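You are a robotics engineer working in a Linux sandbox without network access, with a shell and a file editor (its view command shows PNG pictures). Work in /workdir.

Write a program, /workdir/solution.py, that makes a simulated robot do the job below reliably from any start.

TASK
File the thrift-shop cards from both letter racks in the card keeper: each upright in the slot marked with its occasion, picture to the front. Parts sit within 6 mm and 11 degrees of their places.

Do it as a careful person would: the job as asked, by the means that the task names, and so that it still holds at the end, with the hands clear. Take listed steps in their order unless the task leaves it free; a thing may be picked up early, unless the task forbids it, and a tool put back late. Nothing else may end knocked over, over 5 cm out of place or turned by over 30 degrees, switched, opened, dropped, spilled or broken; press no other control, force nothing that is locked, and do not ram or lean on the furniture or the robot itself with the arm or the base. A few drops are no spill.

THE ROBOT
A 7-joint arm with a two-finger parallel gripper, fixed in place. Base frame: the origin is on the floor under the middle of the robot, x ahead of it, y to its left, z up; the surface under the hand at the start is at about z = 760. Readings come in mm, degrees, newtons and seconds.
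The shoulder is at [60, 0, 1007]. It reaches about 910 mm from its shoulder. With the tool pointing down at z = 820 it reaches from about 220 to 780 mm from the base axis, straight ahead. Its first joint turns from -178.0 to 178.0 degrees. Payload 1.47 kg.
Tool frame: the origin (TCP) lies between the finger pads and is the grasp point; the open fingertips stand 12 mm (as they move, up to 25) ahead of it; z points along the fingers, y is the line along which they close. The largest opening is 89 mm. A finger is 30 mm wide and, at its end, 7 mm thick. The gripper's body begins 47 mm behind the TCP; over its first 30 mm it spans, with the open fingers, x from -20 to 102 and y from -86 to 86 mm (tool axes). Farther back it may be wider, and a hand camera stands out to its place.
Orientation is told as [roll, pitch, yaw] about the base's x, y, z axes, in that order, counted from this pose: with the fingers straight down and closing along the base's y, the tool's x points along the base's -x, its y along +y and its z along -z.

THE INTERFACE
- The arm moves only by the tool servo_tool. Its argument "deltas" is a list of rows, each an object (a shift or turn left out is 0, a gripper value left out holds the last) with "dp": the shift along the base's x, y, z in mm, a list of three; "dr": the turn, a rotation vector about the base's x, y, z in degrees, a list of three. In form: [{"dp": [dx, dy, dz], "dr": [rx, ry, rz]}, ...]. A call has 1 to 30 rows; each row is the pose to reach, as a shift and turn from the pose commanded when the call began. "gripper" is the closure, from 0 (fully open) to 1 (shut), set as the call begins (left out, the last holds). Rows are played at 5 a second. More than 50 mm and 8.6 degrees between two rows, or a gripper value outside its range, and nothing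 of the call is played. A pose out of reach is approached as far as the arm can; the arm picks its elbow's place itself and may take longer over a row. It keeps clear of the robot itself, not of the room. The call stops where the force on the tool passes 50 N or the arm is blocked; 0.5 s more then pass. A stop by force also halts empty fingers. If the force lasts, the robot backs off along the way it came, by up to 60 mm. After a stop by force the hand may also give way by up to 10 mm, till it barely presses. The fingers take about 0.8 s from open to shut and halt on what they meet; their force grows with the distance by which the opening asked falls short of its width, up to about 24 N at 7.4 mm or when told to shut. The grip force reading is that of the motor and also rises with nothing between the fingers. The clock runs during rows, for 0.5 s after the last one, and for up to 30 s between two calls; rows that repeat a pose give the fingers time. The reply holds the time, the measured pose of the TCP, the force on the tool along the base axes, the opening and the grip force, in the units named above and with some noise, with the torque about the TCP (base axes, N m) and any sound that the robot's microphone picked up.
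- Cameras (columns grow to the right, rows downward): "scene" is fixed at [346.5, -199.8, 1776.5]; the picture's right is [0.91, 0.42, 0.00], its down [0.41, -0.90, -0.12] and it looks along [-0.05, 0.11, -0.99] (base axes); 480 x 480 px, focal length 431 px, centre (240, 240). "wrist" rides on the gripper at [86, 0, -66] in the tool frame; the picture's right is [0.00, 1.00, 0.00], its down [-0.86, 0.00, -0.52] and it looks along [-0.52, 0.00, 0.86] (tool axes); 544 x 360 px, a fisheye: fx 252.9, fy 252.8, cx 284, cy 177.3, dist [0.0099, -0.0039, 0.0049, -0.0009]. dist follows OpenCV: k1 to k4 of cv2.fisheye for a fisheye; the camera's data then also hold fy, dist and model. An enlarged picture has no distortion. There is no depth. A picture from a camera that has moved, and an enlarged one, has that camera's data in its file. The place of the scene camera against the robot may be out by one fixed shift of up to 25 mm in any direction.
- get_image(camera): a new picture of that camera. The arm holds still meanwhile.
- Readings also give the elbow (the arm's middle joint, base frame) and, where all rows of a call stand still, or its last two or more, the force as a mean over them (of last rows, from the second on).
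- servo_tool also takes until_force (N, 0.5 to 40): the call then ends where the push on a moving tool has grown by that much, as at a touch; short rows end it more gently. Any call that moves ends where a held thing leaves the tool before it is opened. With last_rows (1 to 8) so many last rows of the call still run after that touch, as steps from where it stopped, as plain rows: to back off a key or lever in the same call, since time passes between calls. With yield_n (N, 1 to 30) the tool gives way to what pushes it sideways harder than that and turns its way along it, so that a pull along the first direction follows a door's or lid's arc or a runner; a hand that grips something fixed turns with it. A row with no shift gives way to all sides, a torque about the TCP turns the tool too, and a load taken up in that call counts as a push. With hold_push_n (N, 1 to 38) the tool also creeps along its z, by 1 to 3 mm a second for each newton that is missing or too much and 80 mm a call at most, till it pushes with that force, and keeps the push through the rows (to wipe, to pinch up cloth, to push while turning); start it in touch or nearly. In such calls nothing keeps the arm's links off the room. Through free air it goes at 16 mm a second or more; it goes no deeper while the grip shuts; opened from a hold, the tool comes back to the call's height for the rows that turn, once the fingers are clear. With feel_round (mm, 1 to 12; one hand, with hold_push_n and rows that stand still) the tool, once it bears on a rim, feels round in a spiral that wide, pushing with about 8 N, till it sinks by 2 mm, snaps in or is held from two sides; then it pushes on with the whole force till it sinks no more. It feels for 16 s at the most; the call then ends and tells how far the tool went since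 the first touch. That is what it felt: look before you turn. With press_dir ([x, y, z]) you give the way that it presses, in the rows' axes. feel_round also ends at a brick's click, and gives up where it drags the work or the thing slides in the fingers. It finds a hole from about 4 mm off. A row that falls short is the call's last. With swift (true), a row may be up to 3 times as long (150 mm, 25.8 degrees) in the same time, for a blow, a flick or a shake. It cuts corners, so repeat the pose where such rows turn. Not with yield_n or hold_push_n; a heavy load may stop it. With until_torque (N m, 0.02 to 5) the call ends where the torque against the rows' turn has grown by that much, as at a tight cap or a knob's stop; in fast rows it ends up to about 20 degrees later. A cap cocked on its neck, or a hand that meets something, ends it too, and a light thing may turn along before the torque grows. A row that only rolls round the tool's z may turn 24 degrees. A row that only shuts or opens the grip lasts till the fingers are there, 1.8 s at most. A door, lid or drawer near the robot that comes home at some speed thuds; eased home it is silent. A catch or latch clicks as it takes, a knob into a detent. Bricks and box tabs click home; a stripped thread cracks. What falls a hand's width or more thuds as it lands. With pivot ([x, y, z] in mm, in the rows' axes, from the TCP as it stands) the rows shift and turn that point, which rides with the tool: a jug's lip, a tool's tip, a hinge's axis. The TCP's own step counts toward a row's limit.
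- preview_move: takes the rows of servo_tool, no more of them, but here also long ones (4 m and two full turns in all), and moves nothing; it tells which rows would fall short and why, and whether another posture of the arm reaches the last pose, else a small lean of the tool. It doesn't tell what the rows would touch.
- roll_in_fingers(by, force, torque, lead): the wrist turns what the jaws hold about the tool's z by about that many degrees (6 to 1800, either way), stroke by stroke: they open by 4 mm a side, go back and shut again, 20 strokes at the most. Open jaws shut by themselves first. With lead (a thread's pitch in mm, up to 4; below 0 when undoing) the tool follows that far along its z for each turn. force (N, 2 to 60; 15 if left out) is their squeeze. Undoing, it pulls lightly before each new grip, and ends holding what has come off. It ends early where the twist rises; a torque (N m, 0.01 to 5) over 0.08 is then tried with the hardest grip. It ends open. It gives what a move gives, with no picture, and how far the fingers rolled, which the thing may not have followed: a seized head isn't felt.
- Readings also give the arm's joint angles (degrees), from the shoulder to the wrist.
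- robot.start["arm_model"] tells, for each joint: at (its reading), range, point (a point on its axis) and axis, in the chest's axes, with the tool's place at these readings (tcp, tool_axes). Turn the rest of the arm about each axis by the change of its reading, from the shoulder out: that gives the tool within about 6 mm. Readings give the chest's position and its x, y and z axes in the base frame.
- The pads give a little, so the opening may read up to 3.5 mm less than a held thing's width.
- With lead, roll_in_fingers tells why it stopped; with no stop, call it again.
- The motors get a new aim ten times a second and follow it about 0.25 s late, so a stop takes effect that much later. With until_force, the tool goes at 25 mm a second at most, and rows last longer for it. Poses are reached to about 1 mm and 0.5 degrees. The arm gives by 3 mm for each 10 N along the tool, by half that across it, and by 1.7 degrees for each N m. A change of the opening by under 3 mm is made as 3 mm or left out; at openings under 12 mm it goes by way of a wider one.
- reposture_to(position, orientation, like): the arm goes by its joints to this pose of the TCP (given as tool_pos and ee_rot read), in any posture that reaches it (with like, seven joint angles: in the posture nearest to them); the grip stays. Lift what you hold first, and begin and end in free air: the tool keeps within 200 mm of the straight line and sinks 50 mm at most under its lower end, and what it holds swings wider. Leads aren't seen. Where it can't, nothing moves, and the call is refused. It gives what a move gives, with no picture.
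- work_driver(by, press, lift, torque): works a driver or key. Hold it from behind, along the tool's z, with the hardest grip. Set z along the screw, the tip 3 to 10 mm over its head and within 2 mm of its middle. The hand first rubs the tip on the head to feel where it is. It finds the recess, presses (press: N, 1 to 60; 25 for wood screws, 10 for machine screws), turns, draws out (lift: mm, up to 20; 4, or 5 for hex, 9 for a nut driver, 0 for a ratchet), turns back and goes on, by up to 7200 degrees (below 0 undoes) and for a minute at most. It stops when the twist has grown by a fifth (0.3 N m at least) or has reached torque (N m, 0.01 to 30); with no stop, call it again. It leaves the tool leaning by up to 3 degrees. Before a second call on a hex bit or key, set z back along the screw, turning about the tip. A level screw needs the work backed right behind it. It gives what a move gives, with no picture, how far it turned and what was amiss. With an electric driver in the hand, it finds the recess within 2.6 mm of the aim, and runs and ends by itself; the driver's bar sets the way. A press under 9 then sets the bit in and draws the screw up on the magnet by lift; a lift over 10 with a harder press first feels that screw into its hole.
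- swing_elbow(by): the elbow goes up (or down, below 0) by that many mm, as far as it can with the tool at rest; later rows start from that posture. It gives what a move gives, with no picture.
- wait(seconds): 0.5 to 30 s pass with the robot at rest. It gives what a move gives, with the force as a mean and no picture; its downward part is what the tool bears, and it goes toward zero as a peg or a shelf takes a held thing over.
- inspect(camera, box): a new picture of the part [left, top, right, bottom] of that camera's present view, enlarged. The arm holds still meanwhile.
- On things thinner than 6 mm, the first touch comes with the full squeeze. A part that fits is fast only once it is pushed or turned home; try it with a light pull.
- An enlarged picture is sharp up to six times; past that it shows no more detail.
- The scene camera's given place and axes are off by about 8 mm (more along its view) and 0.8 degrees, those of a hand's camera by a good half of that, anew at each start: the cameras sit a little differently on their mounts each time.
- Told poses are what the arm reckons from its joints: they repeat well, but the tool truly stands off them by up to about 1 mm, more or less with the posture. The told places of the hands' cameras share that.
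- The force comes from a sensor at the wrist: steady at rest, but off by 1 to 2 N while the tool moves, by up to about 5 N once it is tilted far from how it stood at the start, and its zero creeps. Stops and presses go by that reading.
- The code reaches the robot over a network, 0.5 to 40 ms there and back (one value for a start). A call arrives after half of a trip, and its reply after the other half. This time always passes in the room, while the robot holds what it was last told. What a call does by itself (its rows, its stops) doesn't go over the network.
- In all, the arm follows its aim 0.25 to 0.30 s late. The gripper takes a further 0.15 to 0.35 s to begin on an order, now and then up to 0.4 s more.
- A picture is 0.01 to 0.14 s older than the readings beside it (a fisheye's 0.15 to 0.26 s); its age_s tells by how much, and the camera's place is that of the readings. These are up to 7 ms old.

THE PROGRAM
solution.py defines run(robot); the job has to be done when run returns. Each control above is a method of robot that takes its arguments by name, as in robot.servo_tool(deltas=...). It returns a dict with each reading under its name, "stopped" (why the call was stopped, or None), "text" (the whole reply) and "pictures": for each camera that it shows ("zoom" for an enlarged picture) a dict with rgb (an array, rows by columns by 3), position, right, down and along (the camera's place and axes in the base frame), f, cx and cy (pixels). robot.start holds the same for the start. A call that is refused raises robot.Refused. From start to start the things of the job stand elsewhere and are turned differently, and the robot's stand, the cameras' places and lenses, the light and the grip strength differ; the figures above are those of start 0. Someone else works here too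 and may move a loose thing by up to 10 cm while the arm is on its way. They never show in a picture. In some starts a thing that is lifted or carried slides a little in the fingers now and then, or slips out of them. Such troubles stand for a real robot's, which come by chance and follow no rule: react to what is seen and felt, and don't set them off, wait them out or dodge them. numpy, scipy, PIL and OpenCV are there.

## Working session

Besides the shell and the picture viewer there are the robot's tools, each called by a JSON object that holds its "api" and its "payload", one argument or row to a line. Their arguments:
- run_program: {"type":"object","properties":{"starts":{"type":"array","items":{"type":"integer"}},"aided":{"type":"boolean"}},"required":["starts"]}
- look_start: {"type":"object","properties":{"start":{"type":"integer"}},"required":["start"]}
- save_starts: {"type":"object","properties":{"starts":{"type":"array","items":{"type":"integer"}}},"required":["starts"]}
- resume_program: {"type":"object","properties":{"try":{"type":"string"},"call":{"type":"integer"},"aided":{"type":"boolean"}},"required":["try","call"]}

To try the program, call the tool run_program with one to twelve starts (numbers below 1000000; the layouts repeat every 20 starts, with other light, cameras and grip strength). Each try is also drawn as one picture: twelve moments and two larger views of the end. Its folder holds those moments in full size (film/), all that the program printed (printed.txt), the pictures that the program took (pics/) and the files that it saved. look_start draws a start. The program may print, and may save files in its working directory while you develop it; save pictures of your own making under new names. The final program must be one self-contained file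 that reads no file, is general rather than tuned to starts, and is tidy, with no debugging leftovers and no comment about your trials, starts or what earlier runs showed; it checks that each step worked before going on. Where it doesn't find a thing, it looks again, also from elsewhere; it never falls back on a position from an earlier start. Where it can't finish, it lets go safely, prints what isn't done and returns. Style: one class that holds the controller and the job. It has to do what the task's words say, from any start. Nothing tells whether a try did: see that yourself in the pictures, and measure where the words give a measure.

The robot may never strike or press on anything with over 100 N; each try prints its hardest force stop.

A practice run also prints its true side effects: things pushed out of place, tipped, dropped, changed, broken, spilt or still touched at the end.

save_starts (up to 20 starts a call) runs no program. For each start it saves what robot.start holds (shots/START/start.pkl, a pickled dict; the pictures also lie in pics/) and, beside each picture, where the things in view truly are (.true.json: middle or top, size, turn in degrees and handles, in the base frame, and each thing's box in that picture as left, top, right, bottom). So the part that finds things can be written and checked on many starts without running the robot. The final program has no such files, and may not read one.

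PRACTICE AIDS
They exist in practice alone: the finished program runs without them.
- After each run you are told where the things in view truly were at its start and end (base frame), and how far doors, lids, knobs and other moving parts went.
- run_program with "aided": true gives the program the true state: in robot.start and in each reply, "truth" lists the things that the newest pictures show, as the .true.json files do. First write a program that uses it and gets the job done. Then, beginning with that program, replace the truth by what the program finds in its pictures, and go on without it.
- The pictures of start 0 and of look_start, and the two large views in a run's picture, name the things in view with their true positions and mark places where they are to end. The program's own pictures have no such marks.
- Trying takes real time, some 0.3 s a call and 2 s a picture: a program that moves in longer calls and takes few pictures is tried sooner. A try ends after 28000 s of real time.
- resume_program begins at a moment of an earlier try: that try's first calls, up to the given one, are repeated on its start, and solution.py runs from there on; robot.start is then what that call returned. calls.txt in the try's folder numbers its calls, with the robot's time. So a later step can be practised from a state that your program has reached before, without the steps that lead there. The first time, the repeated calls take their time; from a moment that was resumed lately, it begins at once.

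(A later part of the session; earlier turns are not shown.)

```bash
cd /workdir; sed -n 1,420p dev/main.py
```

```text
"""Files the greeting cards from the letter racks in the card keeper.

The wrist camera is first calibrated on the red arrows of the keeper's labels.
Cards are found by their white edges and named by their faces. Each is pinched
at the top, drawn straight out of its rack and lowered into its slot. A card
that slips is found by its outline and taken up again; where it can't be held
by its top, it is stood on a corner in a free slot and gripped anew.

Poses are 4 x 4 matrices in mm. The axes of a card, a slot or the keeper point
to the back, to the left and up; a card's origin is the middle of its foot.
"""
import contextlib
import itertools

import cv2
import numpy as np
from scipy.optimize import least_squares, linear_sum_assignment
from scipy.spatial.transform import Rotation

CARD_WIDTH, CARD_HEIGHT = 89.0, 127.0
MIDDLE = np.array([0, 0, CARD_HEIGHT / 2])
CORNERS = MIDDLE + np.array([(0, -1, -1), (0, 1, -1), (0, 1, 1), (0, -1, 1)]) * (0, CARD_WIDTH / 2, CARD_HEIGHT / 2)
RIM = np.linspace(CORNERS, np.roll(CORNERS, -1, 0), 14, axis=1)[:, 1:-1]
SHEET = np.linspace(np.linspace(CORNERS[0], CORNERS[1], 23), np.linspace(CORNERS[3], CORNERS[2], 23), 33).reshape(-1, 3)
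FACE = np.array([[(0, left, up) for left in np.arange(-39, 40, 1.5)] for up in np.arange(21, 124, 1.5)])
BACK_MARK = np.linalg.norm(FACE - (0, 0, 28), axis=2) < 5   # where a card's blank back has the maker's mark
TITLE_WIDTH, TITLE_HEIGHT, TITLE_DROP = 80, 12, 15   # a title's box; its middle under the top edge
RACK_TOPS = 132.0 + 6.0 * np.arange(6)   # top edges of racked cards, over the table
RACK_PITCH = 30.0
RACK_SEARCH = 190                        # how far about a place a rack is looked for
RACK_PLACES = ((-40, 280), (0, 330), (-60, 420), (120, 300))   # where to look, behind and beside the keeper
RACK_LEAN = 12.0                         # how far a racked card's top leans back
KNOCKED_LEAN, KNOCKED_ANGLE = -19.0, -9.0   # that of a card knocked forward, in mm and degrees
RACK_DEPTH = 22.0                        # how deep a card stands in a rack's slot

TABLE_Z = 760.0
KEEPER_HEIGHT = 32.3                     # the labels over the table
KEEPER_DEPTH = 24.3                      # the labels over a slot's floor
SLOT_LENGTH = 96.0
SLOTS = np.array([[30.0 * row - 75, 52.5 * side, -KEEPER_DEPTH] for side in (1, -1) for row in range(6)])
ARROWS = np.array([[back, np.sign(left) * 106.3, 0] for back, left, _ in SLOTS])
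OUTLINE = np.array([[back, left, 0] for back in (-93, 93) for left in (-158, 158)], float)
STANCES = (0, 25, 45, 60, 72, 108, 120, 135, 155, 180)   # turns in its plane at which a card stands in a slot

FULL_OPENING, PICK_OPENING, RELEASE_OPENING = 89.0, 18.0, 13.0
PAD_SIDE, FINGER_TIP = 14.0, 22.5        # tool x of a pad's side, tool z of a finger's end
GRIP_DEPTH = 11.0                        # the TCP under a card's top edge
GRIPS = ((0, 0), (22, 0), (22, 8), (22, 15), (25, 20))   # mm off the middle, degrees of slant
TIPS = (0, -2.5, -5)                     # degrees that a racked card may be tipped forward to gain reach
SURE_MERIT = 5.0                         # a grasp of a fallen card with room and area to spare
DRAW = 45.0                              # the straight pull that frees a card
CARRY_HEIGHT = RACK_TOPS[-1] + 22        # a carried card's foot over the table
SWING_HEIGHT = CARRY_HEIGHT + 140        # the TCP over the table where a held card can turn freely
REACH = 632.0                            # shoulder to wrist, with a margin
MOST_LEAN = 25                           # degrees that the tool may lean to gain reach
WIDE_VIEWS = ((110, 0), (0, 90), (0, 0), (0, -90), (-70, -70), (-130, 0), (-70, 70))   # behind and beside a place
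CLOSE_VIEWS = ((150, 0), (60, 70), (0, -70), (-80, 60), (-150, 0))
TOOL_DOWN = np.diag([-1.0, 1.0, -1.0])
# The hand as prisms open to the back: least x, most x, half width, its growth with the opening, most z.
FINGERS = ((-15, 15, 6.5, 0.5, FINGER_TIP), (-15, 15, 12.5, 0.5, 12), (-15, 15, 19, 0.5, -20))
BODY = ((-8, 8, 38, 0.5, -33), (-8, 8, 53, 0.5, -41), (-30, 30, 53, 0, -46), (-60, 42, 55, 0, -76),
        (0, 108, 22, 0, -52), (-90, 90, 90, 0, -195))

#TABLES#


class CardFiler:
    """The robot's controller and the job."""

    def __init__(self, robot):
        self.robot = robot
        self.reading = robot.start
        self.aim = self.tool()
        self.shoulder = np.add(robot.start["chest position"], robot.start["arm_model"]["point"][1])
        self.lens = robot.start["pictures"]["wrist"]
        self.mount = np.linalg.inv(self.tool()) @ self.told_pose(self.lens)
        self.mount_error = np.eye(4)
        self.keeper = None
        self.slot_of = {}
        self.racks = {}      # for each side, the seats of its rack's slots
        self.racked = {}     # for each side, the seats that still hold a card
        self.faces = {}
        self.filed = set()
        self.strays = {}     # where a fallen card was last seen
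        self.parked = {}     # where a card was stood to be gripped anew
        self.disturbed = False   # whether a filed card may have been touched since it was checked
        self.random = np.random.default_rng(0)

    # ---------------------------------------------------------------- geometry

    @staticmethod
    def pose(position=(0, 0, 0), turn=(0, 0, 0)):
        """A pose from a position and a rotation vector in degrees."""
        matrix = np.eye(4)
        matrix[:3, :3] = Rotation.from_rotvec(turn, degrees=True).as_matrix()
        matrix[:3, 3] = position
        return matrix

    @staticmethod
    def apply(pose, points):
        return np.asarray(points, float) @ pose[:3, :3].T + pose[:3, 3]

    @staticmethod
    def spread(poses, points):
        """The points at each of many poses."""
        return np.einsum("nij,...j->n...i", poses[:, :3], np.insert(points, 3, 1, axis=-1))

    @staticmethod
    def unit(vectors):
        return vectors / (np.linalg.norm(vectors, axis=-1, keepdims=True) + 1e-9)

    @staticmethod
    def heading(pose):
        return np.degrees(np.arctan2(pose[1, 0], pose[0, 0]))

    def raised(self, pose, by):
        return self.pose((0, 0, by)) @ pose

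    def turned(self, pose, pivot, turn):
        return self.pose(pivot, turn) @ self.pose(-np.asarray(pivot)) @ pose

    def bearing(self, pose):
        """The direction from the shoulder to a pose, in degrees."""
        x, y, _ = pose[:3, 3] - self.shoulder
        return np.degrees(np.arctan2(y, x))

    def stretch(self, tool):
        """How far the wrist is from the shoulder at this pose of the tool."""
        flange = self.apply(tool, (0, 0, -247)) - self.shoulder
        along = flange @ tool[:3, 2]
        return np.hypot(along, np.sqrt(max(flange @ flange - along ** 2, 0)) - 76)

    def pulled_in(self, tool, reach):
        """The pose, shifted toward the robot as far as the reach needs."""
        inward = self.pose(self.unit((self.shoulder - tool[:3, 3]) * (1, 1, 0)))
        for _ in range(500):
            if self.stretch(tool) <= reach:
                break
            tool = inward @ tool
        return tool

    def within_reach(self, tool, pivot, reach=REACH):
        """The pose, leant toward the robot about the pivot as far as the reach needs."""
        x, y, _ = pivot - self.shoulder
        axis = np.array([y, -x, 0]) / np.hypot(x, y)
        for lean in range(MOST_LEAN + 1):
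            leant = self.turned(tool, pivot, axis * lean)
            if self.stretch(leant) <= reach:
                break
        return self.pulled_in(leant, reach)

    def grip_pose(self, side, offset=0, slant=0):
        """The tool in a card's axes, with the camera on its left (1) or right (-1)."""
        upright = self.pose((0, side * offset, CARD_HEIGHT - GRIP_DEPTH), (-side * slant, 0, 0))
        upright[:3, :3] = upright[:3, :3] @ [[0, side, 0], [side, 0, 0], [0, 0, -1]]
        return upright

    def at_height(self, pose, over_table):
        return self.raised(pose, self.keeper[2, 3] - KEEPER_HEIGHT + over_table - pose[2, 3])

    # ------------------------------------------------------------------ motion

    def tool(self):
        matrix = self.pose(self.reading["tool_pos"])
        matrix[:3, :3] = Rotation.from_euler("xyz", self.reading["ee_rot"], degrees=True).as_matrix() @ TOOL_DOWN
        return matrix

    def path(self, target, step):
        """Poses from the present aim to the target, turning the way the last joint allows."""
        start = self.aim
        spin = (self.heading(target) - self.heading(start) + 180) % 360 - 180
        swing = (self.bearing(target) - self.bearing(start) + 180) % 360 - 180
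        joint = self.reading["joint angles"][6] + swing - spin
        if abs(joint) > 180:
            spin += 360 * np.sign(joint)
        rest = start[:3, :3].T @ self.pose(turn=(0, 0, -spin))[:3, :3] @ target[:3, :3]
        rest = Rotation.from_matrix(rest).as_rotvec(degrees=True)
        shift = target[:3, 3] - start[:3, 3]
        count = int(np.ceil(max(np.linalg.norm(shift) / step, (abs(spin) + np.linalg.norm(rest)) / 8, 1)))
        reach, poses = max(REACH, self.stretch(start), self.stretch(target)) + 2, []
        for share in np.arange(1, count + 1) / count:
            pose = self.pose(turn=(0, 0, spin * share)) @ start @ self.pose(turn=rest * share)
            pose[:3, 3] = start[:3, 3] + shift * share
            poses.append(self.pulled_in(pose, reach))
        return poses

    def rows(self, poses):
        """Poses as shifts and turns from the present aim; a turn may grow past half a round."""
        rows, turn = [], np.zeros(3)
        for pose in poses:
            short = Rotation.from_matrix(pose[:3, :3] @ self.aim[:3, :3].T).as_rotvec(degrees=True)
            turn = min((short, short - 360 * self.unit(short)), key=lambda way: np.linalg.norm(way - turn))
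            rows.append({"dp": (pose[:3, 3] - self.aim[:3, 3]).tolist(), "dr": turn.tolist()})
        return rows

    def play(self, poses, **options):
        """Plays poses as rows; tells whether nothing stopped them."""
        for first in range(0, len(poses), 22):
            chunk = poses[first:first + 22]
            self.reading = self.robot.servo_tool(deltas=self.rows(chunk), **options)
            self.aim = chunk[-1]
            if self.reading["stopped"] or self.distance(self.aim) > 8:
                self.aim = self.tool()
                return False
        return True

    def distance(self, pose):
        """How far the tool is from a pose, at the TCP or at a held card's foot."""
        points = [(0, 0, 0), (CARD_WIDTH / 2, 0, CARD_HEIGHT)]
        return np.linalg.norm(self.apply(pose, points) - self.apply(self.tool(), points), axis=1).max()

    def move(self, target, step=40, **options):
        """Goes straight to a pose and comes to rest; tells whether it got there."""
        for _ in range(3):
            if self.play(self.path(target, step) + [target] * 2, **options):
                if self.distance(target) < 1.5:
                    return True
                self.aim = self.tool()
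            elif any(cause in (self.reading["stopped"] or "") for cause in ("force", "left the tool", "outside")):
                return False
            step = min(step, 15)
        return self.distance(target) < 4

    def travel(self, target, **options):
        """Takes the empty hand to a pose, passing over the cards."""
        if np.linalg.norm(target[:2, 3] - self.aim[:2, 3]) > 90:
            for end in (self.aim, target):
                rise = TABLE_Z + RACK_TOPS[-1] + 60 - end[2, 3]
                if rise > 0:
                    above = self.raised(end, rise)
                    self.move(self.within_reach(above, self.apply(above, (0, 0, FINGER_TIP))))
        return self.move(target, **options)

    def above(self, tool):
        """The pose over this one at which the hand and a card in it can turn freely."""
        high = self.at_height(tool, SWING_HEIGHT)
        return self.within_reach(high, high[:3, 3], REACH - 30)

    def reaches(self, *poses):
        """Tells whether the arm can come down from above through these poses."""
        way = self.path(self.above(poses[0]), 40)[::-3][::-1]
        return "would fall short" not in self.robot.preview_move(deltas=self.rows([*way, *poses]))

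    def camera_side(self):
        """The side of the cards on which the camera comes with the least turn of the wrist."""
        return 1 if self.reading["joint angles"][6] < 0 else -1

    def untwist(self, target):
        """Takes the raised, empty hand to a high pose by the joints if the arm has become twisted."""
        if max(map(abs, self.reading["joint angles"][2:5:2])) < 45:
            return
        angles = Rotation.from_matrix(target[:3, :3] @ TOOL_DOWN).as_euler("xyz", degrees=True)
        plain = [self.bearing(target), 10, 0, 85, 0, 85, -90 * self.camera_side()]
        with contextlib.suppress(self.robot.Refused):
            self.reading = self.robot.reposture_to(position=target[:3, 3].tolist(), orientation=angles.tolist(),
                                                   like=[float(angle) for angle in plain])
            self.aim = target

    def set_opening(self, opening):
        self.play([self.aim] * 4, gripper=1 - opening / FULL_OPENING)

    def holding(self):
        return 0.25 < self.reading["opening"] < 3

    # ----------------------------------------------------------------- pictures

    @staticmethod
    def told_pose(picture):
        matrix = np.eye(4)
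        axes = np.stack([picture["right"], picture["down"], picture["along"]], 1)
        matrix[:3, :3] = Rotation.from_matrix(axes).as_matrix()
        matrix[:3, 3] = picture["position"]
        return matrix

    def view(self, picture, error):
        """A picture with its camera's pose and with maps of its whiteness, unlikeness to wood and slopes."""
        rgb = np.asarray(picture["rgb"], np.float32)
        level = np.log(cv2.GaussianBlur(rgb, (0, 0), 0.6) + 10)
        dy, dx = np.gradient(level, axis=(0, 1))
        slopes = cv2.GaussianBlur(np.dstack([(dx * dx).sum(2), (dx * dy).sum(2), (dy * dy).sum(2)]), (0, 0), 0.8)
        told = self.told_pose(picture)
        return dict(picture, rgb=rgb, level=level, white=level.min(2), cool=level[..., 2] - level[..., 0],
                    slopes=slopes, told=told, pose=told @ error)

    @staticmethod
    def project(view, points):
        local = (np.asarray(points, float) - view["pose"][:3, 3]) @ view["pose"][:3, :3]
        x, y, z = np.moveaxis(local, -1, 0)
        if view.get("model") == "fisheye":
            radius = np.maximum(np.hypot(x, y), 1e-9)
            angle = np.arctan2(radius, z)
            scale = angle * np.polyval([*view["dist"][::-1], 1], angle ** 2) / radius
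        else:
            scale = 1 / np.maximum(z, 1e-3)
        return np.stack([view["cx"] + view["f"] * x * scale, view["cy"] + view.get("fy", view["f"]) * y * scale], -1)

    @staticmethod
    def sample(image, pixels):
        """The image at an array of pixel places; its border lasts outward."""
        count, depth = pixels.size // 2, image.shape[2:]
        grid = np.resize(np.clip(pixels, -9, 9999).astype(np.float32) - 0.5, (count // 1000 + 1, 1000, 2))
        values = cv2.remap(image, grid, None, cv2.INTER_LINEAR, borderMode=cv2.BORDER_REPLICATE)
        return values.reshape(-1, *depth)[:count].reshape(*pixels.shape[:-1], *depth)

    def flatten(self, view, frame, rows, columns, channel="rgb"):
        """The plane z = 0 of a frame as seen in a view: rows along its x, columns along its y."""
        grid = np.stack(np.broadcast_arrays(rows[:, None], columns[None, :], 0), -1)
        return self.sample(view[channel], self.project(view, self.apply(frame, grid)))

    def look(self, points, margin=12):
        """An enlarged wrist picture of these points."""
        pixels = self.project(dict(self.lens, pose=self.tool() @ self.mount @ self.mount_error), points)
        size = np.array(self.lens["rgb"].shape[1::-1])
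        low = np.clip(pixels.min(0) - margin, 0, size - 40)
        high = np.clip(pixels.max(0) + margin, low + 40, size)
        reply = self.robot.inspect(camera="wrist", box=[int(edge) for edge in (*low, *high)])
        return self.view(reply["pictures"]["zoom"], self.mount_error)

    def overlook(self, frame, yaw, height, tilt=0):
        """A tool pose from which the camera, above a frame's origin, has that in clear view."""
        tool = self.pose((0, 0, height), (0, 0, yaw))
        tool[:3, :3] = tool[:3, :3] @ TOOL_DOWN
        tool = tool @ self.pose((0.27 * (height + 66) - 86, 0, 0))
        tool = frame @ self.turned(tool, np.zeros(3), tool[:3, 1] * tilt)
        return self.within_reach(tool, self.apply(tool, (0, 0, FINGER_TIP)))

    # ------------------------------------------------------------------- keeper

    def match_keeper(self, view, centre, headings, span, cell):
        """The best fit of a pale-ended, slotted wooden block: its score and pose."""
        back, left = np.meshgrid(np.arange(-90, 91, cell), np.arange(-156, 157, cell), indexing="ij")
        wood = (abs(left) < 103).astype(np.float32)
        slot = wood * np.exp(-(((back + 90) % 30 - 15) / 3.5) ** 2) * (abs(left) > 5)
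        light = (1 - 0.3 * wood - 0.4 * slot).astype(np.float32)
        axis = np.arange(-span, span + 1, cell, dtype=float)
        best = (-1, None)
        for heading in headings:
            frame = self.pose(centre, (0, 0, heading))
            flat = self.flatten(view, frame, axis, axis)
            total = flat.sum(2) + 30
            score = (cv2.matchTemplate(total, light, cv2.TM_CCOEFF_NORMED)
                     + cv2.matchTemplate((flat[..., 0] - flat[..., 2]) / total, wood, cv2.TM_CCOEFF_NORMED)) / 2
            _, top, _, (column, row) = cv2.minMaxLoc(score)
            if top > best[0]:
                best = (top, frame @ self.pose((axis[row] + 90, axis[column] + 156, 0)))
        return best

    def find_arrows(self, view, keeper, which):
        """Those of the labels' red arrows that show near their places: indices and pixels."""
        axis = np.arange(-11, 11.1, 0.25)
        found, pixels = [], []
        for index in which:
            frame = keeper @ self.pose(ARROWS[index])
            patch = self.flatten(view, frame, axis, axis)
            paper = patch[patch[..., 2] >= np.percentile(patch[..., 2], 75)].mean(0)
            red = (patch / (paper + 1)) @ np.float32([1, -2, 1])
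            _, peak, _, (column, row) = cv2.minMaxLoc(cv2.GaussianBlur(red, (0, 0), 4))
            near = np.hypot(axis[:, None] - axis[row], axis[None, :] - axis[column]) < 5
            weight = np.clip(red - 0.4 * peak, 0, None) * near
            if peak > 0.15 and 8 < np.count_nonzero(weight) / 16 < 45 and max(abs(axis[[row, column]])) < 8.5:
                middle = np.array([weight.sum(1) @ axis, weight.sum(0) @ axis, 0]) / weight.sum()
                found.append(index)
                pixels.append(self.project(view, self.apply(frame, middle)))
        return found, np.reshape(pixels, (-1, 2))

    def sight_keeper(self, guess, yaw, height, tilt=0, shift=0):
        """Looks at the keeper from above: the view, the keeper's seeming pose and its arrows."""
        self.travel(self.overlook(guess @ self.pose((shift, 0, 0)), yaw, height, tilt))
        view = self.look(self.apply(guess, OUTLINE), margin=25)
        _, seen = self.match_keeper(view, guess[:3, 3], self.heading(guess) + np.arange(-6, 6.1, 1.5), 220, 2)
        return (view, seen, *self.find_arrows(view, seen, range(len(ARROWS))))

    def keeper_guesses(self):
        """Likely poses of the keeper, from the fixed camera and from ever new places of the hand."""
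        pictures = self.robot.start["pictures"]
        for bearing in (None, 0, 45, -45, 90):
            if bearing is not None:
                spot = self.pose(turn=(0, 0, bearing)) @ self.pose((450, 0, TABLE_Z))
                self.travel(self.overlook(spot, 180, 360))
                pictures = {name: self.robot.get_image(camera=name)["pictures"][name] for name in pictures}
            matches = [self.match_keeper(self.view(picture, np.eye(4)), (400, 100, TABLE_Z + KEEPER_HEIGHT),
                                         np.arange(-90, 90, 4.5), 750, 3) for picture in pictures.values()]
            for score, pose in sorted(matches, key=lambda match: -match[0]):
                if score > 0.45:
                    facing = np.cos(np.radians(self.heading(pose) - self.bearing(pose))) > 0
                    yield pose if facing else pose @ self.pose(turn=(0, 0, 180))

    def calibrate(self, guess, sights):
        """Fits the keeper's pose and the camera's true mount to the arrows; tells whether they fit."""
        def poses(values):
            return self.pose(values[:3], values[3:6]), guess @ self.pose(values[6:9], (0, 0, values[9]))

        def misfit(values):
            error, keeper = poses(values)
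            arrows = [(self.project(dict(view, pose=view["told"] @ error), self.apply(keeper, ARROWS[found]))
                       - pixels).ravel() for view, _, found, pixels in sights]
            return np.concatenate([*arrows, np.full(16, keeper[2, 3] - KEEPER_HEIGHT - TABLE_Z)])

        fit = least_squares(misfit, np.zeros(10), loss="soft_l1", f_scale=0.5)
        if np.median(abs(fit.fun)) > 1:
            return False
        self.mount_error, self.keeper = poses(fit.x)
        return True

    def label_print(self, view, index):
        """How much ink lies along a label's word, from its first letter to its last."""
        back, left, _ = ARROWS[index]
        frame = self.keeper @ self.pose((back, np.sign(left) * 131.5, 0), (0, 0, 180))
        view = dict(view, pose=view["told"] @ self.mount_error)
        grey = self.flatten(view, frame, np.arange(-9, 9, 0.25), np.arange(-22.5, 22.5, 0.25))[..., 1]
        paper = np.maximum(cv2.blur(cv2.dilate(grey, np.ones((25, 25))), (25, 25)), 1)
        ink = np.clip(0.85 - grey / paper, 0, None)
        rows = np.nonzero(ink.mean(1) >= 0.25 * ink.mean(1).max())[0]
        word = cv2.resize(ink[rows[0]:rows[-1] + 1], (LABEL_SIZE[1], LABEL_SIZE[0]), interpolation=cv2.INTER_AREA)
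        return word / max(word.max(), 1e-6)

    @staticmethod
    def decode(digits, shape):
        return np.array([int(digit, 16) for digit in digits], float).reshape(shape) / 15
```

```bash
cd /workdir; sed -n 420,870p dev/main.py
```

```text
    @staticmethod
    def likeness(one, other):
        one, other = one - one.mean(), other - other.mean()
        return (one * other).sum() / (np.linalg.norm(one) * np.linalg.norm(other) + 1e-9)

    def read_labels(self, views):
        """Gives each occasion the slot whose label names it; tells whether all could be read."""
        names = list(LABELS)
        prints = [[self.label_print(view, index) for view in views] for index in range(len(SLOTS))]
        scores = np.array([[max(self.likeness(seen, self.decode(LABELS[name], LABEL_SIZE)) for seen in label)
                            for label in prints] for name in names])
        rows, slots = linear_sum_assignment(-scores)
        self.slot_of = {names[row]: slot for row, slot in zip(rows, slots)}
        return scores[rows, slots].min() > 0.4

    def find_keeper(self):
        """Finds the keeper, calibrates the camera on it and reads its labels."""
        self.set_opening(FULL_OPENING)
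        for guess in self.keeper_guesses():
            turn = -self.camera_side()
            sights = []
            for yaw, height, tilt, shift in ((90, 270, 0, -70), (90, 190, 0, 60), (180, 200, 0, 0),
                                             (270, 270, 0, -70), (270, 190, 0, 60), (270, 220, 20, 0)):
                sight = self.sight_keeper(guess, turn * yaw, height, tilt, shift)
                if len(sight[2]) >= 6:
                    sights.append(sight)
                    guess = sight[1]
                elif not sights:
                    break
            if len(sights) >= 4 and self.calibrate(guess, sights) and self.read_labels([s[0] for s in sights]):
                return True
        return False

    def check_keeper(self, side):
        """Updates the keeper's pose from the arrows on one side; tells whether they were there."""
        which = np.nonzero(ARROWS[:, 1] * side > 0)[0]
        guess = self.keeper
        view = self.look(self.apply(guess, ARROWS[which]), margin=20)
        found, pixels = self.find_arrows(view, guess, which)
        if len(found) < 5:
            view = self.look(self.apply(guess, 1.6 * OUTLINE))
            _, guess = self.match_keeper(view, guess[:3, 3], self.heading(guess) + np.arange(-30, 31, 1.5), 300, 2)
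            found, pixels = self.find_arrows(view, guess, which)
        if len(found) < 5:
            return False

        def shifted(values):
            return guess @ self.pose((values[0], values[1], 0), (0, 0, values[2]))

        fit = least_squares(lambda values: (self.project(view, self.apply(shifted(values), ARROWS[found]))
                                            - pixels).ravel(), np.zeros(3), loss="soft_l1")
        self.keeper = shifted(fit.x)
        return True

    def return_to_keeper(self):
        """Takes the empty hand back over the keeper and looks whether that has moved."""
        self.move(self.above(self.aim))
        for side in (self.camera_side(), -self.camera_side()):
            home = self.overlook(self.keeper @ self.pose((0, side * 50, 0)), -90 * side, 270)
            self.untwist(home)
            self.travel(home, gripper=0.0)
            if self.check_keeper(side):
                return

    # -------------------------------------------------------------------- cards

    @staticmethod
    def soften(contrast):
        return contrast / (abs(contrast) + 0.15)

    def edge_profile(self, view, starts, ends, count, channel="white"):
        """How much like a card's white edge each line is along its length, from -1 to 1."""
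        points = starts[:, None] + np.linspace(0, 1, count)[:, None] * (ends - starts)[:, None]
        pixels = self.project(view, points)
        along = pixels[:, -1] - pixels[:, 0]
        across = self.unit(along)[:, ::-1] * (1, -1)
        width = np.maximum(1.2 * view["f"] / np.linalg.norm(points - view["pose"][:3, 3], axis=-1), 2)
        middle, one, other = (self.sample(view[channel], pixels + sign * width[..., None] * across[:, None])
                              for sign in (0, 1, -1))
        return (self.soften(middle - one) + self.soften(middle - other)) / 2

    def edge_map(self, flats, angle, back):
        """How well all views agree on a card's top edge at this angle, about a place this far back."""
        square = np.float32([[0, 0], [0, 100], [100, 0]])
        source = self.apply(self.pose(turn=(0, 0, angle)), np.c_[square - RACK_SEARCH + (back, 0), np.zeros(3)])
        warp = cv2.getAffineTransform(np.float32(source[:, 1::-1] + len(flats[0]) // 2), square[:, ::-1].copy())
        scores = []
        for flat in flats:
            image = cv2.warpAffine(flat, warp, (2 * RACK_SEARCH + 1,) * 2, borderMode=cv2.BORDER_REPLICATE)
            image = cv2.blur(image, (5, 1))
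            ridge = self.soften(image - np.maximum(np.roll(image, 2, 0), np.roll(image, -2, 0)))
            ridge = cv2.dilate(np.maximum(ridge, 0), np.ones((2, 1)))
            scores.append(cv2.blur(ridge, (int(CARD_WIDTH), 1), borderType=cv2.BORDER_CONSTANT))
        return cv2.dilate((np.min(scores, 0) + np.mean(scores, 0)) / 2, np.ones((3, 1)))

    def match_rack(self, views, place):
        """The best fit of a rack's stair of top edges: for each step its score and its middle's pose."""
        axis = np.arange(-RACK_SEARCH - 100, RACK_SEARCH + 101, dtype=float)
        levels = [self.at_height(place, top) for top in RACK_TOPS]
        backs = RACK_PITCH * (np.arange(len(levels)) - (len(levels) - 1) / 2)
        flats = [[self.flatten(view, level, axis, axis, "white") for view in views] for level in levels]
        grid = np.concatenate(np.meshgrid(axis[100:-100], axis[100:-100], 0, indexing="ij"), 2)
        best = (-1, [])
        for angle in np.arange(-44, 45, 2.0):
            turn = self.pose(turn=(0, 0, angle))
            maps = np.array([self.edge_map(flat, angle, back) for flat, back in zip(flats, backs)])
            offset = abs(self.apply(np.linalg.inv(self.keeper) @ place @ turn, grid))
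            total = np.clip(maps - 0.2, 0, None).sum(0) * ((offset[..., 0] > 150) | (offset[..., 1] > 190))
            row, column = np.unravel_index(np.argmax(total), total.shape)
            if total[row, column] > best[0]:
                middle = turn @ self.pose(grid[row, column] - (0.5, 0, 0))
                best = (total[row, column], [(score, level @ middle @ self.pose((back, 0, 0)))
                                             for score, level, back in zip(maps[:, row, column], levels, backs)])
        self.note("rack", np.array([score for score, _ in best[1]]), best[1][0][1])
        return best[1]

    def survey(self, place, side):
        """Looks for a rack about a place: for each step, from the front, its score and its card's top edge."""
        level = self.at_height(place, RACK_TOPS.mean())
        views = []
        for shift in (70, -10, -90):
            self.travel(self.overlook(level @ self.pose((shift, 0, 0)), -90 * side, 170), gripper=0.0)
            views.append(self.look(self.apply(level, [(-150, 0, 0), (150, 0, 0), (0, -130, 0), (0, 130, 0)])))
        steps = self.match_rack(views, level)
        if sum(score > 0.35 for score, _ in steps) > (side in self.racks):
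            self.racks[side] = [top @ self.pose((-RACK_LEAN, 0, -CARD_HEIGHT)) for _, top in steps]
            self.racked[side] = [seat for seat, (score, _) in zip(self.racks[side], steps) if score > 0.2]
        return steps

    def fit_card(self, views, top, side, play):
        """Fits a card's top and near side edge, the last view being edge-on: its pose and how plain its top is."""
        def lines(values):
            back, left = values.T[:2]
            yaw, tilt = np.radians(values.T[2:])
            middle = np.stack([back, left, 0 * back], 1)
            half = np.stack([-np.sin(yaw), np.cos(yaw), 0 * yaw], 1) * side * CARD_WIDTH / 2
            down = -np.stack([np.sin(tilt) * np.cos(yaw), np.sin(tilt) * np.sin(yaw), np.cos(tilt)], 1)
            ends = (middle - 0.9 * half, middle + 0.9 * half, middle + half + 2 * down, middle + half + 85 * down)
            return [self.apply(top, end) for end in ends]

        def scores(values):
            a, b, c, d = lines(values)
            return np.array([[self.edge_profile(view, a, b, 40).mean(1), self.edge_profile(view, c, d, 40).mean(1)]
                             for view in views])

        best = np.zeros(4)
        for edge, first_view, spans, steps in ((0, 0, (play, 0, 4, 0), (0.4, 1, 0.5, 1)),
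                                               (0, -1, (1.5, 0, 1, 0), (0.1, 1, 0.2, 1)),
                                               (1, 0, (0, 8, 0, 10), (1, 0.4, 1, 0.2))):
            axes = [np.arange(-span, span + step / 2, step) for span, step in zip(spans, steps)]
            values = best + np.stack(np.meshgrid(*axes), -1).reshape(-1, 4)
            best = values[np.argmax(scores(values)[first_view:, edge].sum(0))]
        card = (top @ self.pose((*best[:2], 0), (0, 0, best[2])) @ self.pose(turn=(0, best[3], 0))
                @ self.pose((0, 0, -CARD_HEIGHT)))
        self.note("fit", best, scores(best[None])[..., 0])
        return card, scores(best[None])[-1, 0, 0]

    def top_of(self, card):
        return self.pose(self.apply(card, (0, 0, CARD_HEIGHT)), (0, 0, self.heading(card)))

    def read_title(self, view, card):
        """The occasion that a card's title names and how far left the title lies, or None."""
        def letters(image):
            return np.float32(image - cv2.blur(image, (61, 1)))

        frame = card @ self.pose((-0.5, 0, CARD_HEIGHT - TITLE_DROP), (0, 90, 0))
        rows, columns = (np.arange(-half, half, 0.25) + 0.125 for half in (TITLE_HEIGHT / 2 + 4, TITLE_WIDTH / 2 + 10))
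        face = np.log(self.flatten(view, frame, rows, -columns) + 10).mean(2)
        face = letters(cv2.GaussianBlur(face, (0, 0), 3.5))
        matches = []
        for name, digits in TITLES.items():
            title = cv2.resize(self.decode(digits, TITLE_SIZE), (4 * TITLE_WIDTH, 4 * TITLE_HEIGHT),
                               interpolation=cv2.INTER_CUBIC)
            _, score, _, (column, _) = cv2.minMaxLoc(cv2.matchTemplate(face, letters(title), cv2.TM_CCOEFF_NORMED))
            matches.append((score, name, 10 - column / 4))
        (score, name, left), (rival, _, _) = sorted(matches, reverse=True)[:2]
        self.note("title", name, np.array([score, rival, left]))
        return (name, left) if score > max(0.55, rival + 0.08) else None

    def find_pinch(self):
        """Where the held card's white top edge passes between the black fingers, or None."""
        tool = self.tool()
        line = np.linspace(*self.apply(tool, [(PAD_SIDE, 0, FINGER_TIP + 3), (PAD_SIDE, 0, -20)]), 182)
        view = self.look(line, margin=30)
        shifts = np.arange(-2.5, 2.6, 0.1)[:, None, None] * tool[:3, 1]
        white = cv2.blur(self.sample(view["white"], self.project(view, line + shifts)), (1, 7)).max(0)
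        drop = np.convolve(white, np.repeat([-1, 1], 4) / 4, "valid")
        self.note("pinch", drop.max())
        return line[np.argmax(drop) + 4] if drop.max() > 0.3 else None

    def find_foot(self, card, side):
        """Where the held card's side edge ends against the keeper's wood, or None."""
        corner = self.apply(card, (0, side * CARD_WIDTH / 2, 0))
        sight = corner - (self.tool() @ self.mount @ self.mount_error)[:3, 3]
        along = sight * (sight @ card[:3, 2]) / (sight @ sight) - card[:3, 2]
        line = corner + np.linspace(-22, 22, 177)[:, None] * self.unit(along)
        view = self.look(line, margin=15)
        grid = line[:, None] + np.arange(-5, 5.1, 0.15)[:, None] * card[:3, 0]
        cool = cv2.blur(self.sample(view["cool"], self.project(view, grid)), (3, 3))
        cool -= np.percentile(cool, 30, axis=1, keepdims=True)
        peaks = cool[:, 12:-12].max(1)
        level = (np.percentile(peaks[:40], 25) + np.median(peaks[-12:])) / 2
        run = np.cumsum(self.soften(peaks - min(level, 0.22)))
        end = np.argmax(run)
        self.note("foot", run.max(), end, level)
        if run.max() < 5 or not 16 < end < 165:
            return None
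        weight = np.clip(cool[end - 12:end].mean(0) - peaks[end - 12:end].mean() / 2, 0, None)[12:-12]
        return weight @ grid[end, 12:-12] / weight.sum(), view

    def measure_hold(self, grip, side):
        """How far the held card has turned in the fingers and the tool's pose on it, or None."""
        tool = self.tool()
        pinch, foot = self.find_pinch(), self.find_foot(tool @ np.linalg.inv(grip), side)
        if pinch is None or foot is None:
            return None
        tip, view = foot

        def moved(values):
            slide, twist, skew = values
            return self.pose((0, 0, slide)) @ self.turned(grip, grip[:3, 3], (twist, skew, 0))

        def misfit(values):
            card = tool @ np.linalg.inv(moved(values))
            corner = self.apply(card, (0, side * CARD_WIDTH / 2, 0))
            return [*(self.project(view, corner) - self.project(view, tip)),
                    self.apply(np.linalg.inv(card), pinch)[2] - CARD_HEIGHT]

        fit = least_squares(misfit, np.zeros(3))
        self.note("hold", fit.x)
        return abs(fit.x[1]), moved(fit.x)

    def note(self, *items):
        pass

    # ------------------------------------------------------------- fallen cards

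    def ground(self, points):
        """The height of what lies under each point: table, keeper, racks or the things behind them."""
        blocks = [(self.keeper, OUTLINE[-1, :2]), (self.keeper @ self.pose((440, 0, 90)), (200, 900))]
        blocks += [(self.raised(seat, RACK_DEPTH), (16, 54)) for rack in self.racks.values() for seat in rack]
        heights = [np.where((abs(self.apply(np.linalg.inv(top), points)[..., :2]) < half).all(-1), top[2, 3], TABLE_Z)
                   for top, half in blocks]
        return np.max(heights, 0)

    def in_view(self, view, points, cards):
        """Which points lie in a view and neither on nor behind one of these cards."""
        pixels = self.project(view, points)
        seen = ((pixels > 0) & (pixels < view["rgb"].shape[1::-1])).all(-1)
        half = CORNERS[2] - MIDDLE + (4, 1, 1)
        for card in cards:
            eye, local = (self.apply(np.linalg.inv(card), at) - MIDDLE for at in (view["pose"][:3, 3], points))
            share = np.clip(eye[0] / (eye[0] - local[..., 0]), 0, 1)
            seen &= (abs(eye + share[..., None] * (local - eye)) > half).any(-1)
        return seen

    def rate_lines(self, views, lines, cards):
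        """How plainly the views show an edge along each row of points, hidden ones left aside."""
        total, clear = 0, lines[..., 2] > self.ground(lines) - 4
        for view in views:
            pixels = self.project(view, lines)
            x, y = np.moveaxis(self.unit(pixels[..., -1:, :] - pixels[..., :1, :]), -1, 0)
            xx, xy, yy = np.moveaxis(self.sample(view["slopes"], pixels), -1, 0)
            across = xx * y * y - 2 * xy * x * y + yy * x * x
            strength = self.soften(2 * np.sqrt(np.clip(across - 4 * (xx + yy - across), 0, None)))
            total += ((strength - 0.25) * clear * self.in_view(view, lines, cards)).mean(-1)
        return total / len(views)

    def rate_outlines(self, views, poses, cards):
        """How plainly the views show a card's outline at each of many poses."""
        rims, middles = self.spread(poses, RIM), self.spread(poses, MIDDLE)
        buried = (rims[..., 2].min((1, 2)) < TABLE_Z - 4) | (middles[:, 2] < self.ground(middles) - 2)
        return self.rate_lines(views, rims, cards).mean(1) - buried

    def in_plane(self, card, poses, play):
        """Which poses lie in a card's plane and mostly overlap it."""
        corners = self.spread(np.linalg.inv(card) @ poses, CORNERS) - MIDDLE
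        return (abs(corners[..., 0]).max(1) < play) & (np.linalg.norm(corners.mean(1), axis=1) < 50)

    def print_on(self, view, card):
        return self.sample(view["level"], self.project(view, self.apply(card, FACE)))

    def rate_face(self, image, seen, name):
        """How like an occasion's face the seen part of a print is."""
        def pattern(face):
            fine, coarse = (cv2.GaussianBlur(face * seen, (0, 0), size)
                            / (cv2.GaussianBlur(seen, (0, 0), size)[..., None] + 1e-6) for size in (1.2, 4))
            return (fine - coarse) * seen

        padded = np.pad(pattern(image), ((2, 2), (2, 2), (0, 0)))
        return cv2.matchTemplate(padded, pattern(self.faces[name]), cv2.TM_CCORR_NORMED).max() - 0.1

    def rate_back(self, image, seen):
        """How like a blank back with its mark the seen part of a print is."""
        dark, light = (cv2.morphologyEx(image, kind, np.ones((5, 5))).max(2)
                       for kind in (cv2.MORPH_BLACKHAT, cv2.MORPH_TOPHAT))
        tints = np.percentile((image[..., 0] - image[..., 2])[seen], (2, 98))
        clutter = 2 * np.percentile((dark + light)[seen], 95) + max(tints[1] - tints[0] - 0.35, 0)
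        return self.soften((dark * seen)[BACK_MARK].max() - clutter)

    def rate_print(self, views, card, name, cards):
        """How well the views show this occasion's face, or a back, on a card."""
        points = self.apply(card, FACE)
        clear, total, weights = points[..., 2] > self.ground(points) - 4, 0, 0.1
        for view in views:
            slant = self.unit(self.apply(np.linalg.inv(card), view["pose"][:3, 3]) - MIDDLE)[0]
            seen = cv2.erode(np.float32(clear & self.in_view(view, points, cards)), np.ones((5, 5)))
            weight = min(abs(slant), 0.4) * seen.mean() * (1 if slant < 0 else seen[BACK_MARK].mean() / 2)
            if weight > 0.01:
                image = self.print_on(view, card)
                total += weight * (self.rate_face(image, seen[..., None], name) if slant < 0
                                   else self.rate_back(image, seen > 0))
                weights += weight
        return total / weights

    def orient(self, views, card, name, cards):
        """Of the four poses that share a card's outline, the one that suits its print and its past: score and pose."""
        poses = np.array([card] + [card @ self.turned(np.eye(4), MIDDLE, turn) for turn in 180 * np.eye(3)])
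        scores = np.array([self.rate_print(views, pose, name, cards) for pose in poses])
        if name in self.parked:
            alike = (poses[:, :3, :3] * self.parked[name][:3, :3]).sum((1, 2)) > 2
            scores += 0.35 * (alike & self.in_plane(self.parked[name], poses, 16))
        return scores.max(), poses[np.argmax(scores)]

    def segment_rays(self, view):
        """The sight lines to both ends of a view's longest straight segments."""
        greys = [np.uint8(np.clip(60 * view["level"][..., channel] - 120, 0, 255)) for channel in (0, 2)]
        ends = np.concatenate([cv2.createLineSegmentDetector().detect(grey)[0] for grey in greys]).reshape(-1, 2, 2)
        ends = ends[np.argsort(-np.linalg.norm(ends[:, 1] - ends[:, 0], axis=1))[:200]] + 0.5
        return self.unit(np.insert(ends - (view["cx"], view["cy"]), 2, view["f"], axis=2)) @ view["pose"][:3, :3].T

    def find_lines(self, views, cards):
        """Straight edges in space that two views locate and the rest confirm, as pairs of ends."""
        sights = [(view["pose"][:3, 3], self.segment_rays(view)) for view in views]
        found = []
        for index, (eye, rays) in enumerate(sights):
            eyes = np.concatenate([np.tile(at, (len(seen), 1)) for at, seen in sights[:index] + sights[index + 1:]])
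            mates = np.concatenate([seen for _, seen in sights[:index] + sights[index + 1:]])
            normals = np.cross(mates[:, 0], mates[:, 1])
            depths = (normals * (eyes - eye)).sum(1)[:, None] / (np.einsum("aek,bk->abe", rays, normals) + 1e-12)
            ends = eye + depths[..., None] * rays[:, None]
            miss = np.linalg.norm(self.unit(ends.mean(2) - eyes) - mates.mean(1), axis=-1)
            length = np.linalg.norm(ends[:, :, 1] - ends[:, :, 0], axis=-1)
            likely = ((miss < 0.7 * np.linalg.norm(mates[:, 1] - mates[:, 0], axis=1)) & (12 < length) & (length < 135)
                      & (abs(ends[..., 2] - TABLE_Z - 95) < 100).all(-1))
            ends, segments = ends[likely], np.nonzero(likely)[0]
            scores = self.rate_lines(views, np.linspace(ends[:, 0], ends[:, 1], 10, axis=1)[:, 1:-1], cards)
            order = np.argsort(-scores)
            best = order[np.unique(segments[order], return_index=True)[1]]
            found.append(ends[best[scores[best] > 0.06]])
        return np.concatenate(found)

    def corner_poses(self, lines):
        """The poses of cards that have one of these lines for a side and another for an end."""
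        middles, ways = lines.mean(1), self.unit(lines[:, 1] - lines[:, 0])
        side, end = np.nonzero(abs(ways @ ways.T) < 0.07)
        gap = middles[end] - middles[side]
        up, left = (ways[line] * np.sign((gap * ways[line]).sum(1, keepdims=True)) for line in (side, end))
        back = self.unit(np.cross(up, left))
        poses = np.tile(np.eye(4), (len(gap), 1, 1))
        poses[:, :3, :3] = np.stack([back, np.cross(-up, back), -up], 2)
        local = np.einsum("ni,nij->nj", gap, poses[:, :3, :3])
        poses[:, :3, 3] = middles[side] - up * local[:, 2:] + poses[:, :3, 1] * CARD_WIDTH / 2
        return poses[(abs(local) < (2.5, CARD_WIDTH - 5, CARD_HEIGHT - 5)).all(1)]

    def fit_fallen(self, views, card, name, cards):
        """Fits a pose to a card's outline and print: its score and it."""
        for size in (2.5, 2, 1.5, 1, 0.7, 0.5, 0.3):
            steps = self.random.normal(0, size, (120, 6)) * (self.random.random((120, 6)) < 0.6)
            poses = np.array([card] + [card @ self.pose(MIDDLE + step[:3], step[3:]) @ self.pose(-MIDDLE)
                                       for step in steps])
            outlines = self.rate_outlines(views, poses, cards)
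            card = poses[np.argmax(outlines)]
        match, card = self.orient(views, card, name, cards)
        self.note("fallen", self.apply(card, MIDDLE), outlines.max(), match)
        return outlines.max() + match, card

    def look_around(self, point, height, points, shifts):
        """Pictures of some points from places about one."""
        back, left, _ = self.apply(np.linalg.inv(self.keeper), point)
        level = self.at_height(self.keeper @ self.pose((back, left, 0)), 70)
        yaw = -90 * self.camera_side()
        views = []
        for shift in shifts:
            self.travel(self.overlook(level @ self.pose((*shift, 0)), yaw, height), gripper=0.0)
            views.append(self.look(points, margin=8))
        return views

    def leaning(self, seat, leans):
        """A seat tipped back by each of these angles about the middle of its slot's depth."""
        return np.array([self.turned(seat, self.apply(seat, (0, 0, RACK_DEPTH / 2)), seat[:3, 1] * lean)
                         for lean in leans])

    def resting(self, turn, spare=0):
        """A card in a slot's axes, so turned in its plane that it rests on a corner and on the slot's end."""
        card = self.pose(turn=(turn, 0, 0))
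        corners = self.apply(card, CORNERS)
        low = np.argmin(corners[:, 2])
        way = np.sign(corners[:, 1].mean() - corners[low, 1])
        _, across, up = max(corners[[low - 1, low - 3]] - corners[low], key=lambda edge: way * edge[1])
        return self.pose((0, way * (SLOT_LENGTH / 2 - spare) - KEEPER_DEPTH * across / up, 0) - corners[low]) @ card

    def standing_cards(self, views):
        """The filed and the racked cards, each at the lean that the views show or else at its usual one."""
        cards, leans = [], np.arange(KNOCKED_ANGLE, 7.1, 0.5)
        for seats, usual in (([self.slot(name) for name in self.filed], 1), (sum(self.racked.values(), []), 6)):
            for seat in seats:
                poses = self.leaning(seat, leans)
                cards.append(poses[np.argmax(self.rate_outlines(views, poses, []) - abs(leans - usual) / 200)])
        return cards

    def fallen_guesses(self, views, name, cards):
        """The likeliest poses of a card other than the standing ones, each with its score."""
        rests = np.array([self.resting(sign * turn) for sign in (1, -1) for turn in np.arange(17, 76, 1.5)])
        poses = np.concatenate([self.corner_poses(self.find_lines(views, cards))]
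                               + [seat @ rests for index in self.free_slots()
                                  for seat in self.leaning(self.keeper @ self.pose(SLOTS[index]), range(-6, 7, 2))])
        for card in cards:
            poses = poses[~self.in_plane(card, poses, 4)]
        poses = poses[np.argsort(-self.rate_outlines(views, poses, []))[:5000]]
        outlines = self.rate_outlines(views, poses, cards)
        taken, guesses = [], []
        for index in np.argsort(-outlines):
            middle = self.apply(poses[index], MIDDLE)
            if len(guesses) < 50 and all(np.linalg.norm(middle - other) > 6 for other in taken):
                taken.append(middle)
                guesses.append((outlines[index] + self.orient(views, poses[index], name, cards)[0], index))
        best = [poses[index] for _, index in sorted(guesses, reverse=True)[:5]]
        best += [self.parked[name]] if name in self.parked else []
        return [self.fit_fallen(views, pose, name, cards) for pose in best]

    def settle(self, card):
        """A card that seems to lie all but flat on the ground, laid flat on it; any other stays."""
        middle = self.apply(card, MIDDLE)
        level = self.ground(middle) + 0.5
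        if abs(self.apply(card, CORNERS)[:, 2] - level).max() > 5:
            return card
        turn = np.degrees(np.cross(card[:3, 0], (0, 0, np.sign(card[2, 0]))))
        return self.raised(self.turned(card, middle, turn), level - middle[2])

    def find_fallen(self, name, point):
        """Looks for a card about a point: its pose and those of the standing cards, or None."""
        area = self.apply(self.pose((*point[:2], TABLE_Z + 70), (0, 0, self.heading(self.keeper))),
                          [(back, left, 0) for back in (-150, 150) for left in (-150, 150)])
        views = self.look_around(point, 260, area, WIDE_VIEWS)
        cards = self.standing_cards(views) + [card for other, card in self.strays.items() if other != name]
        for _, card in sorted(self.fallen_guesses(views, name, cards), key=lambda guess: -guess[0])[:3]:
            close = self.look_around(self.apply(card, MIDDLE), 160, self.apply(card, CORNERS), CLOSE_VIEWS)
            score, card = self.fit_fallen(close, card, name, cards)
            if score > 0.65:
```

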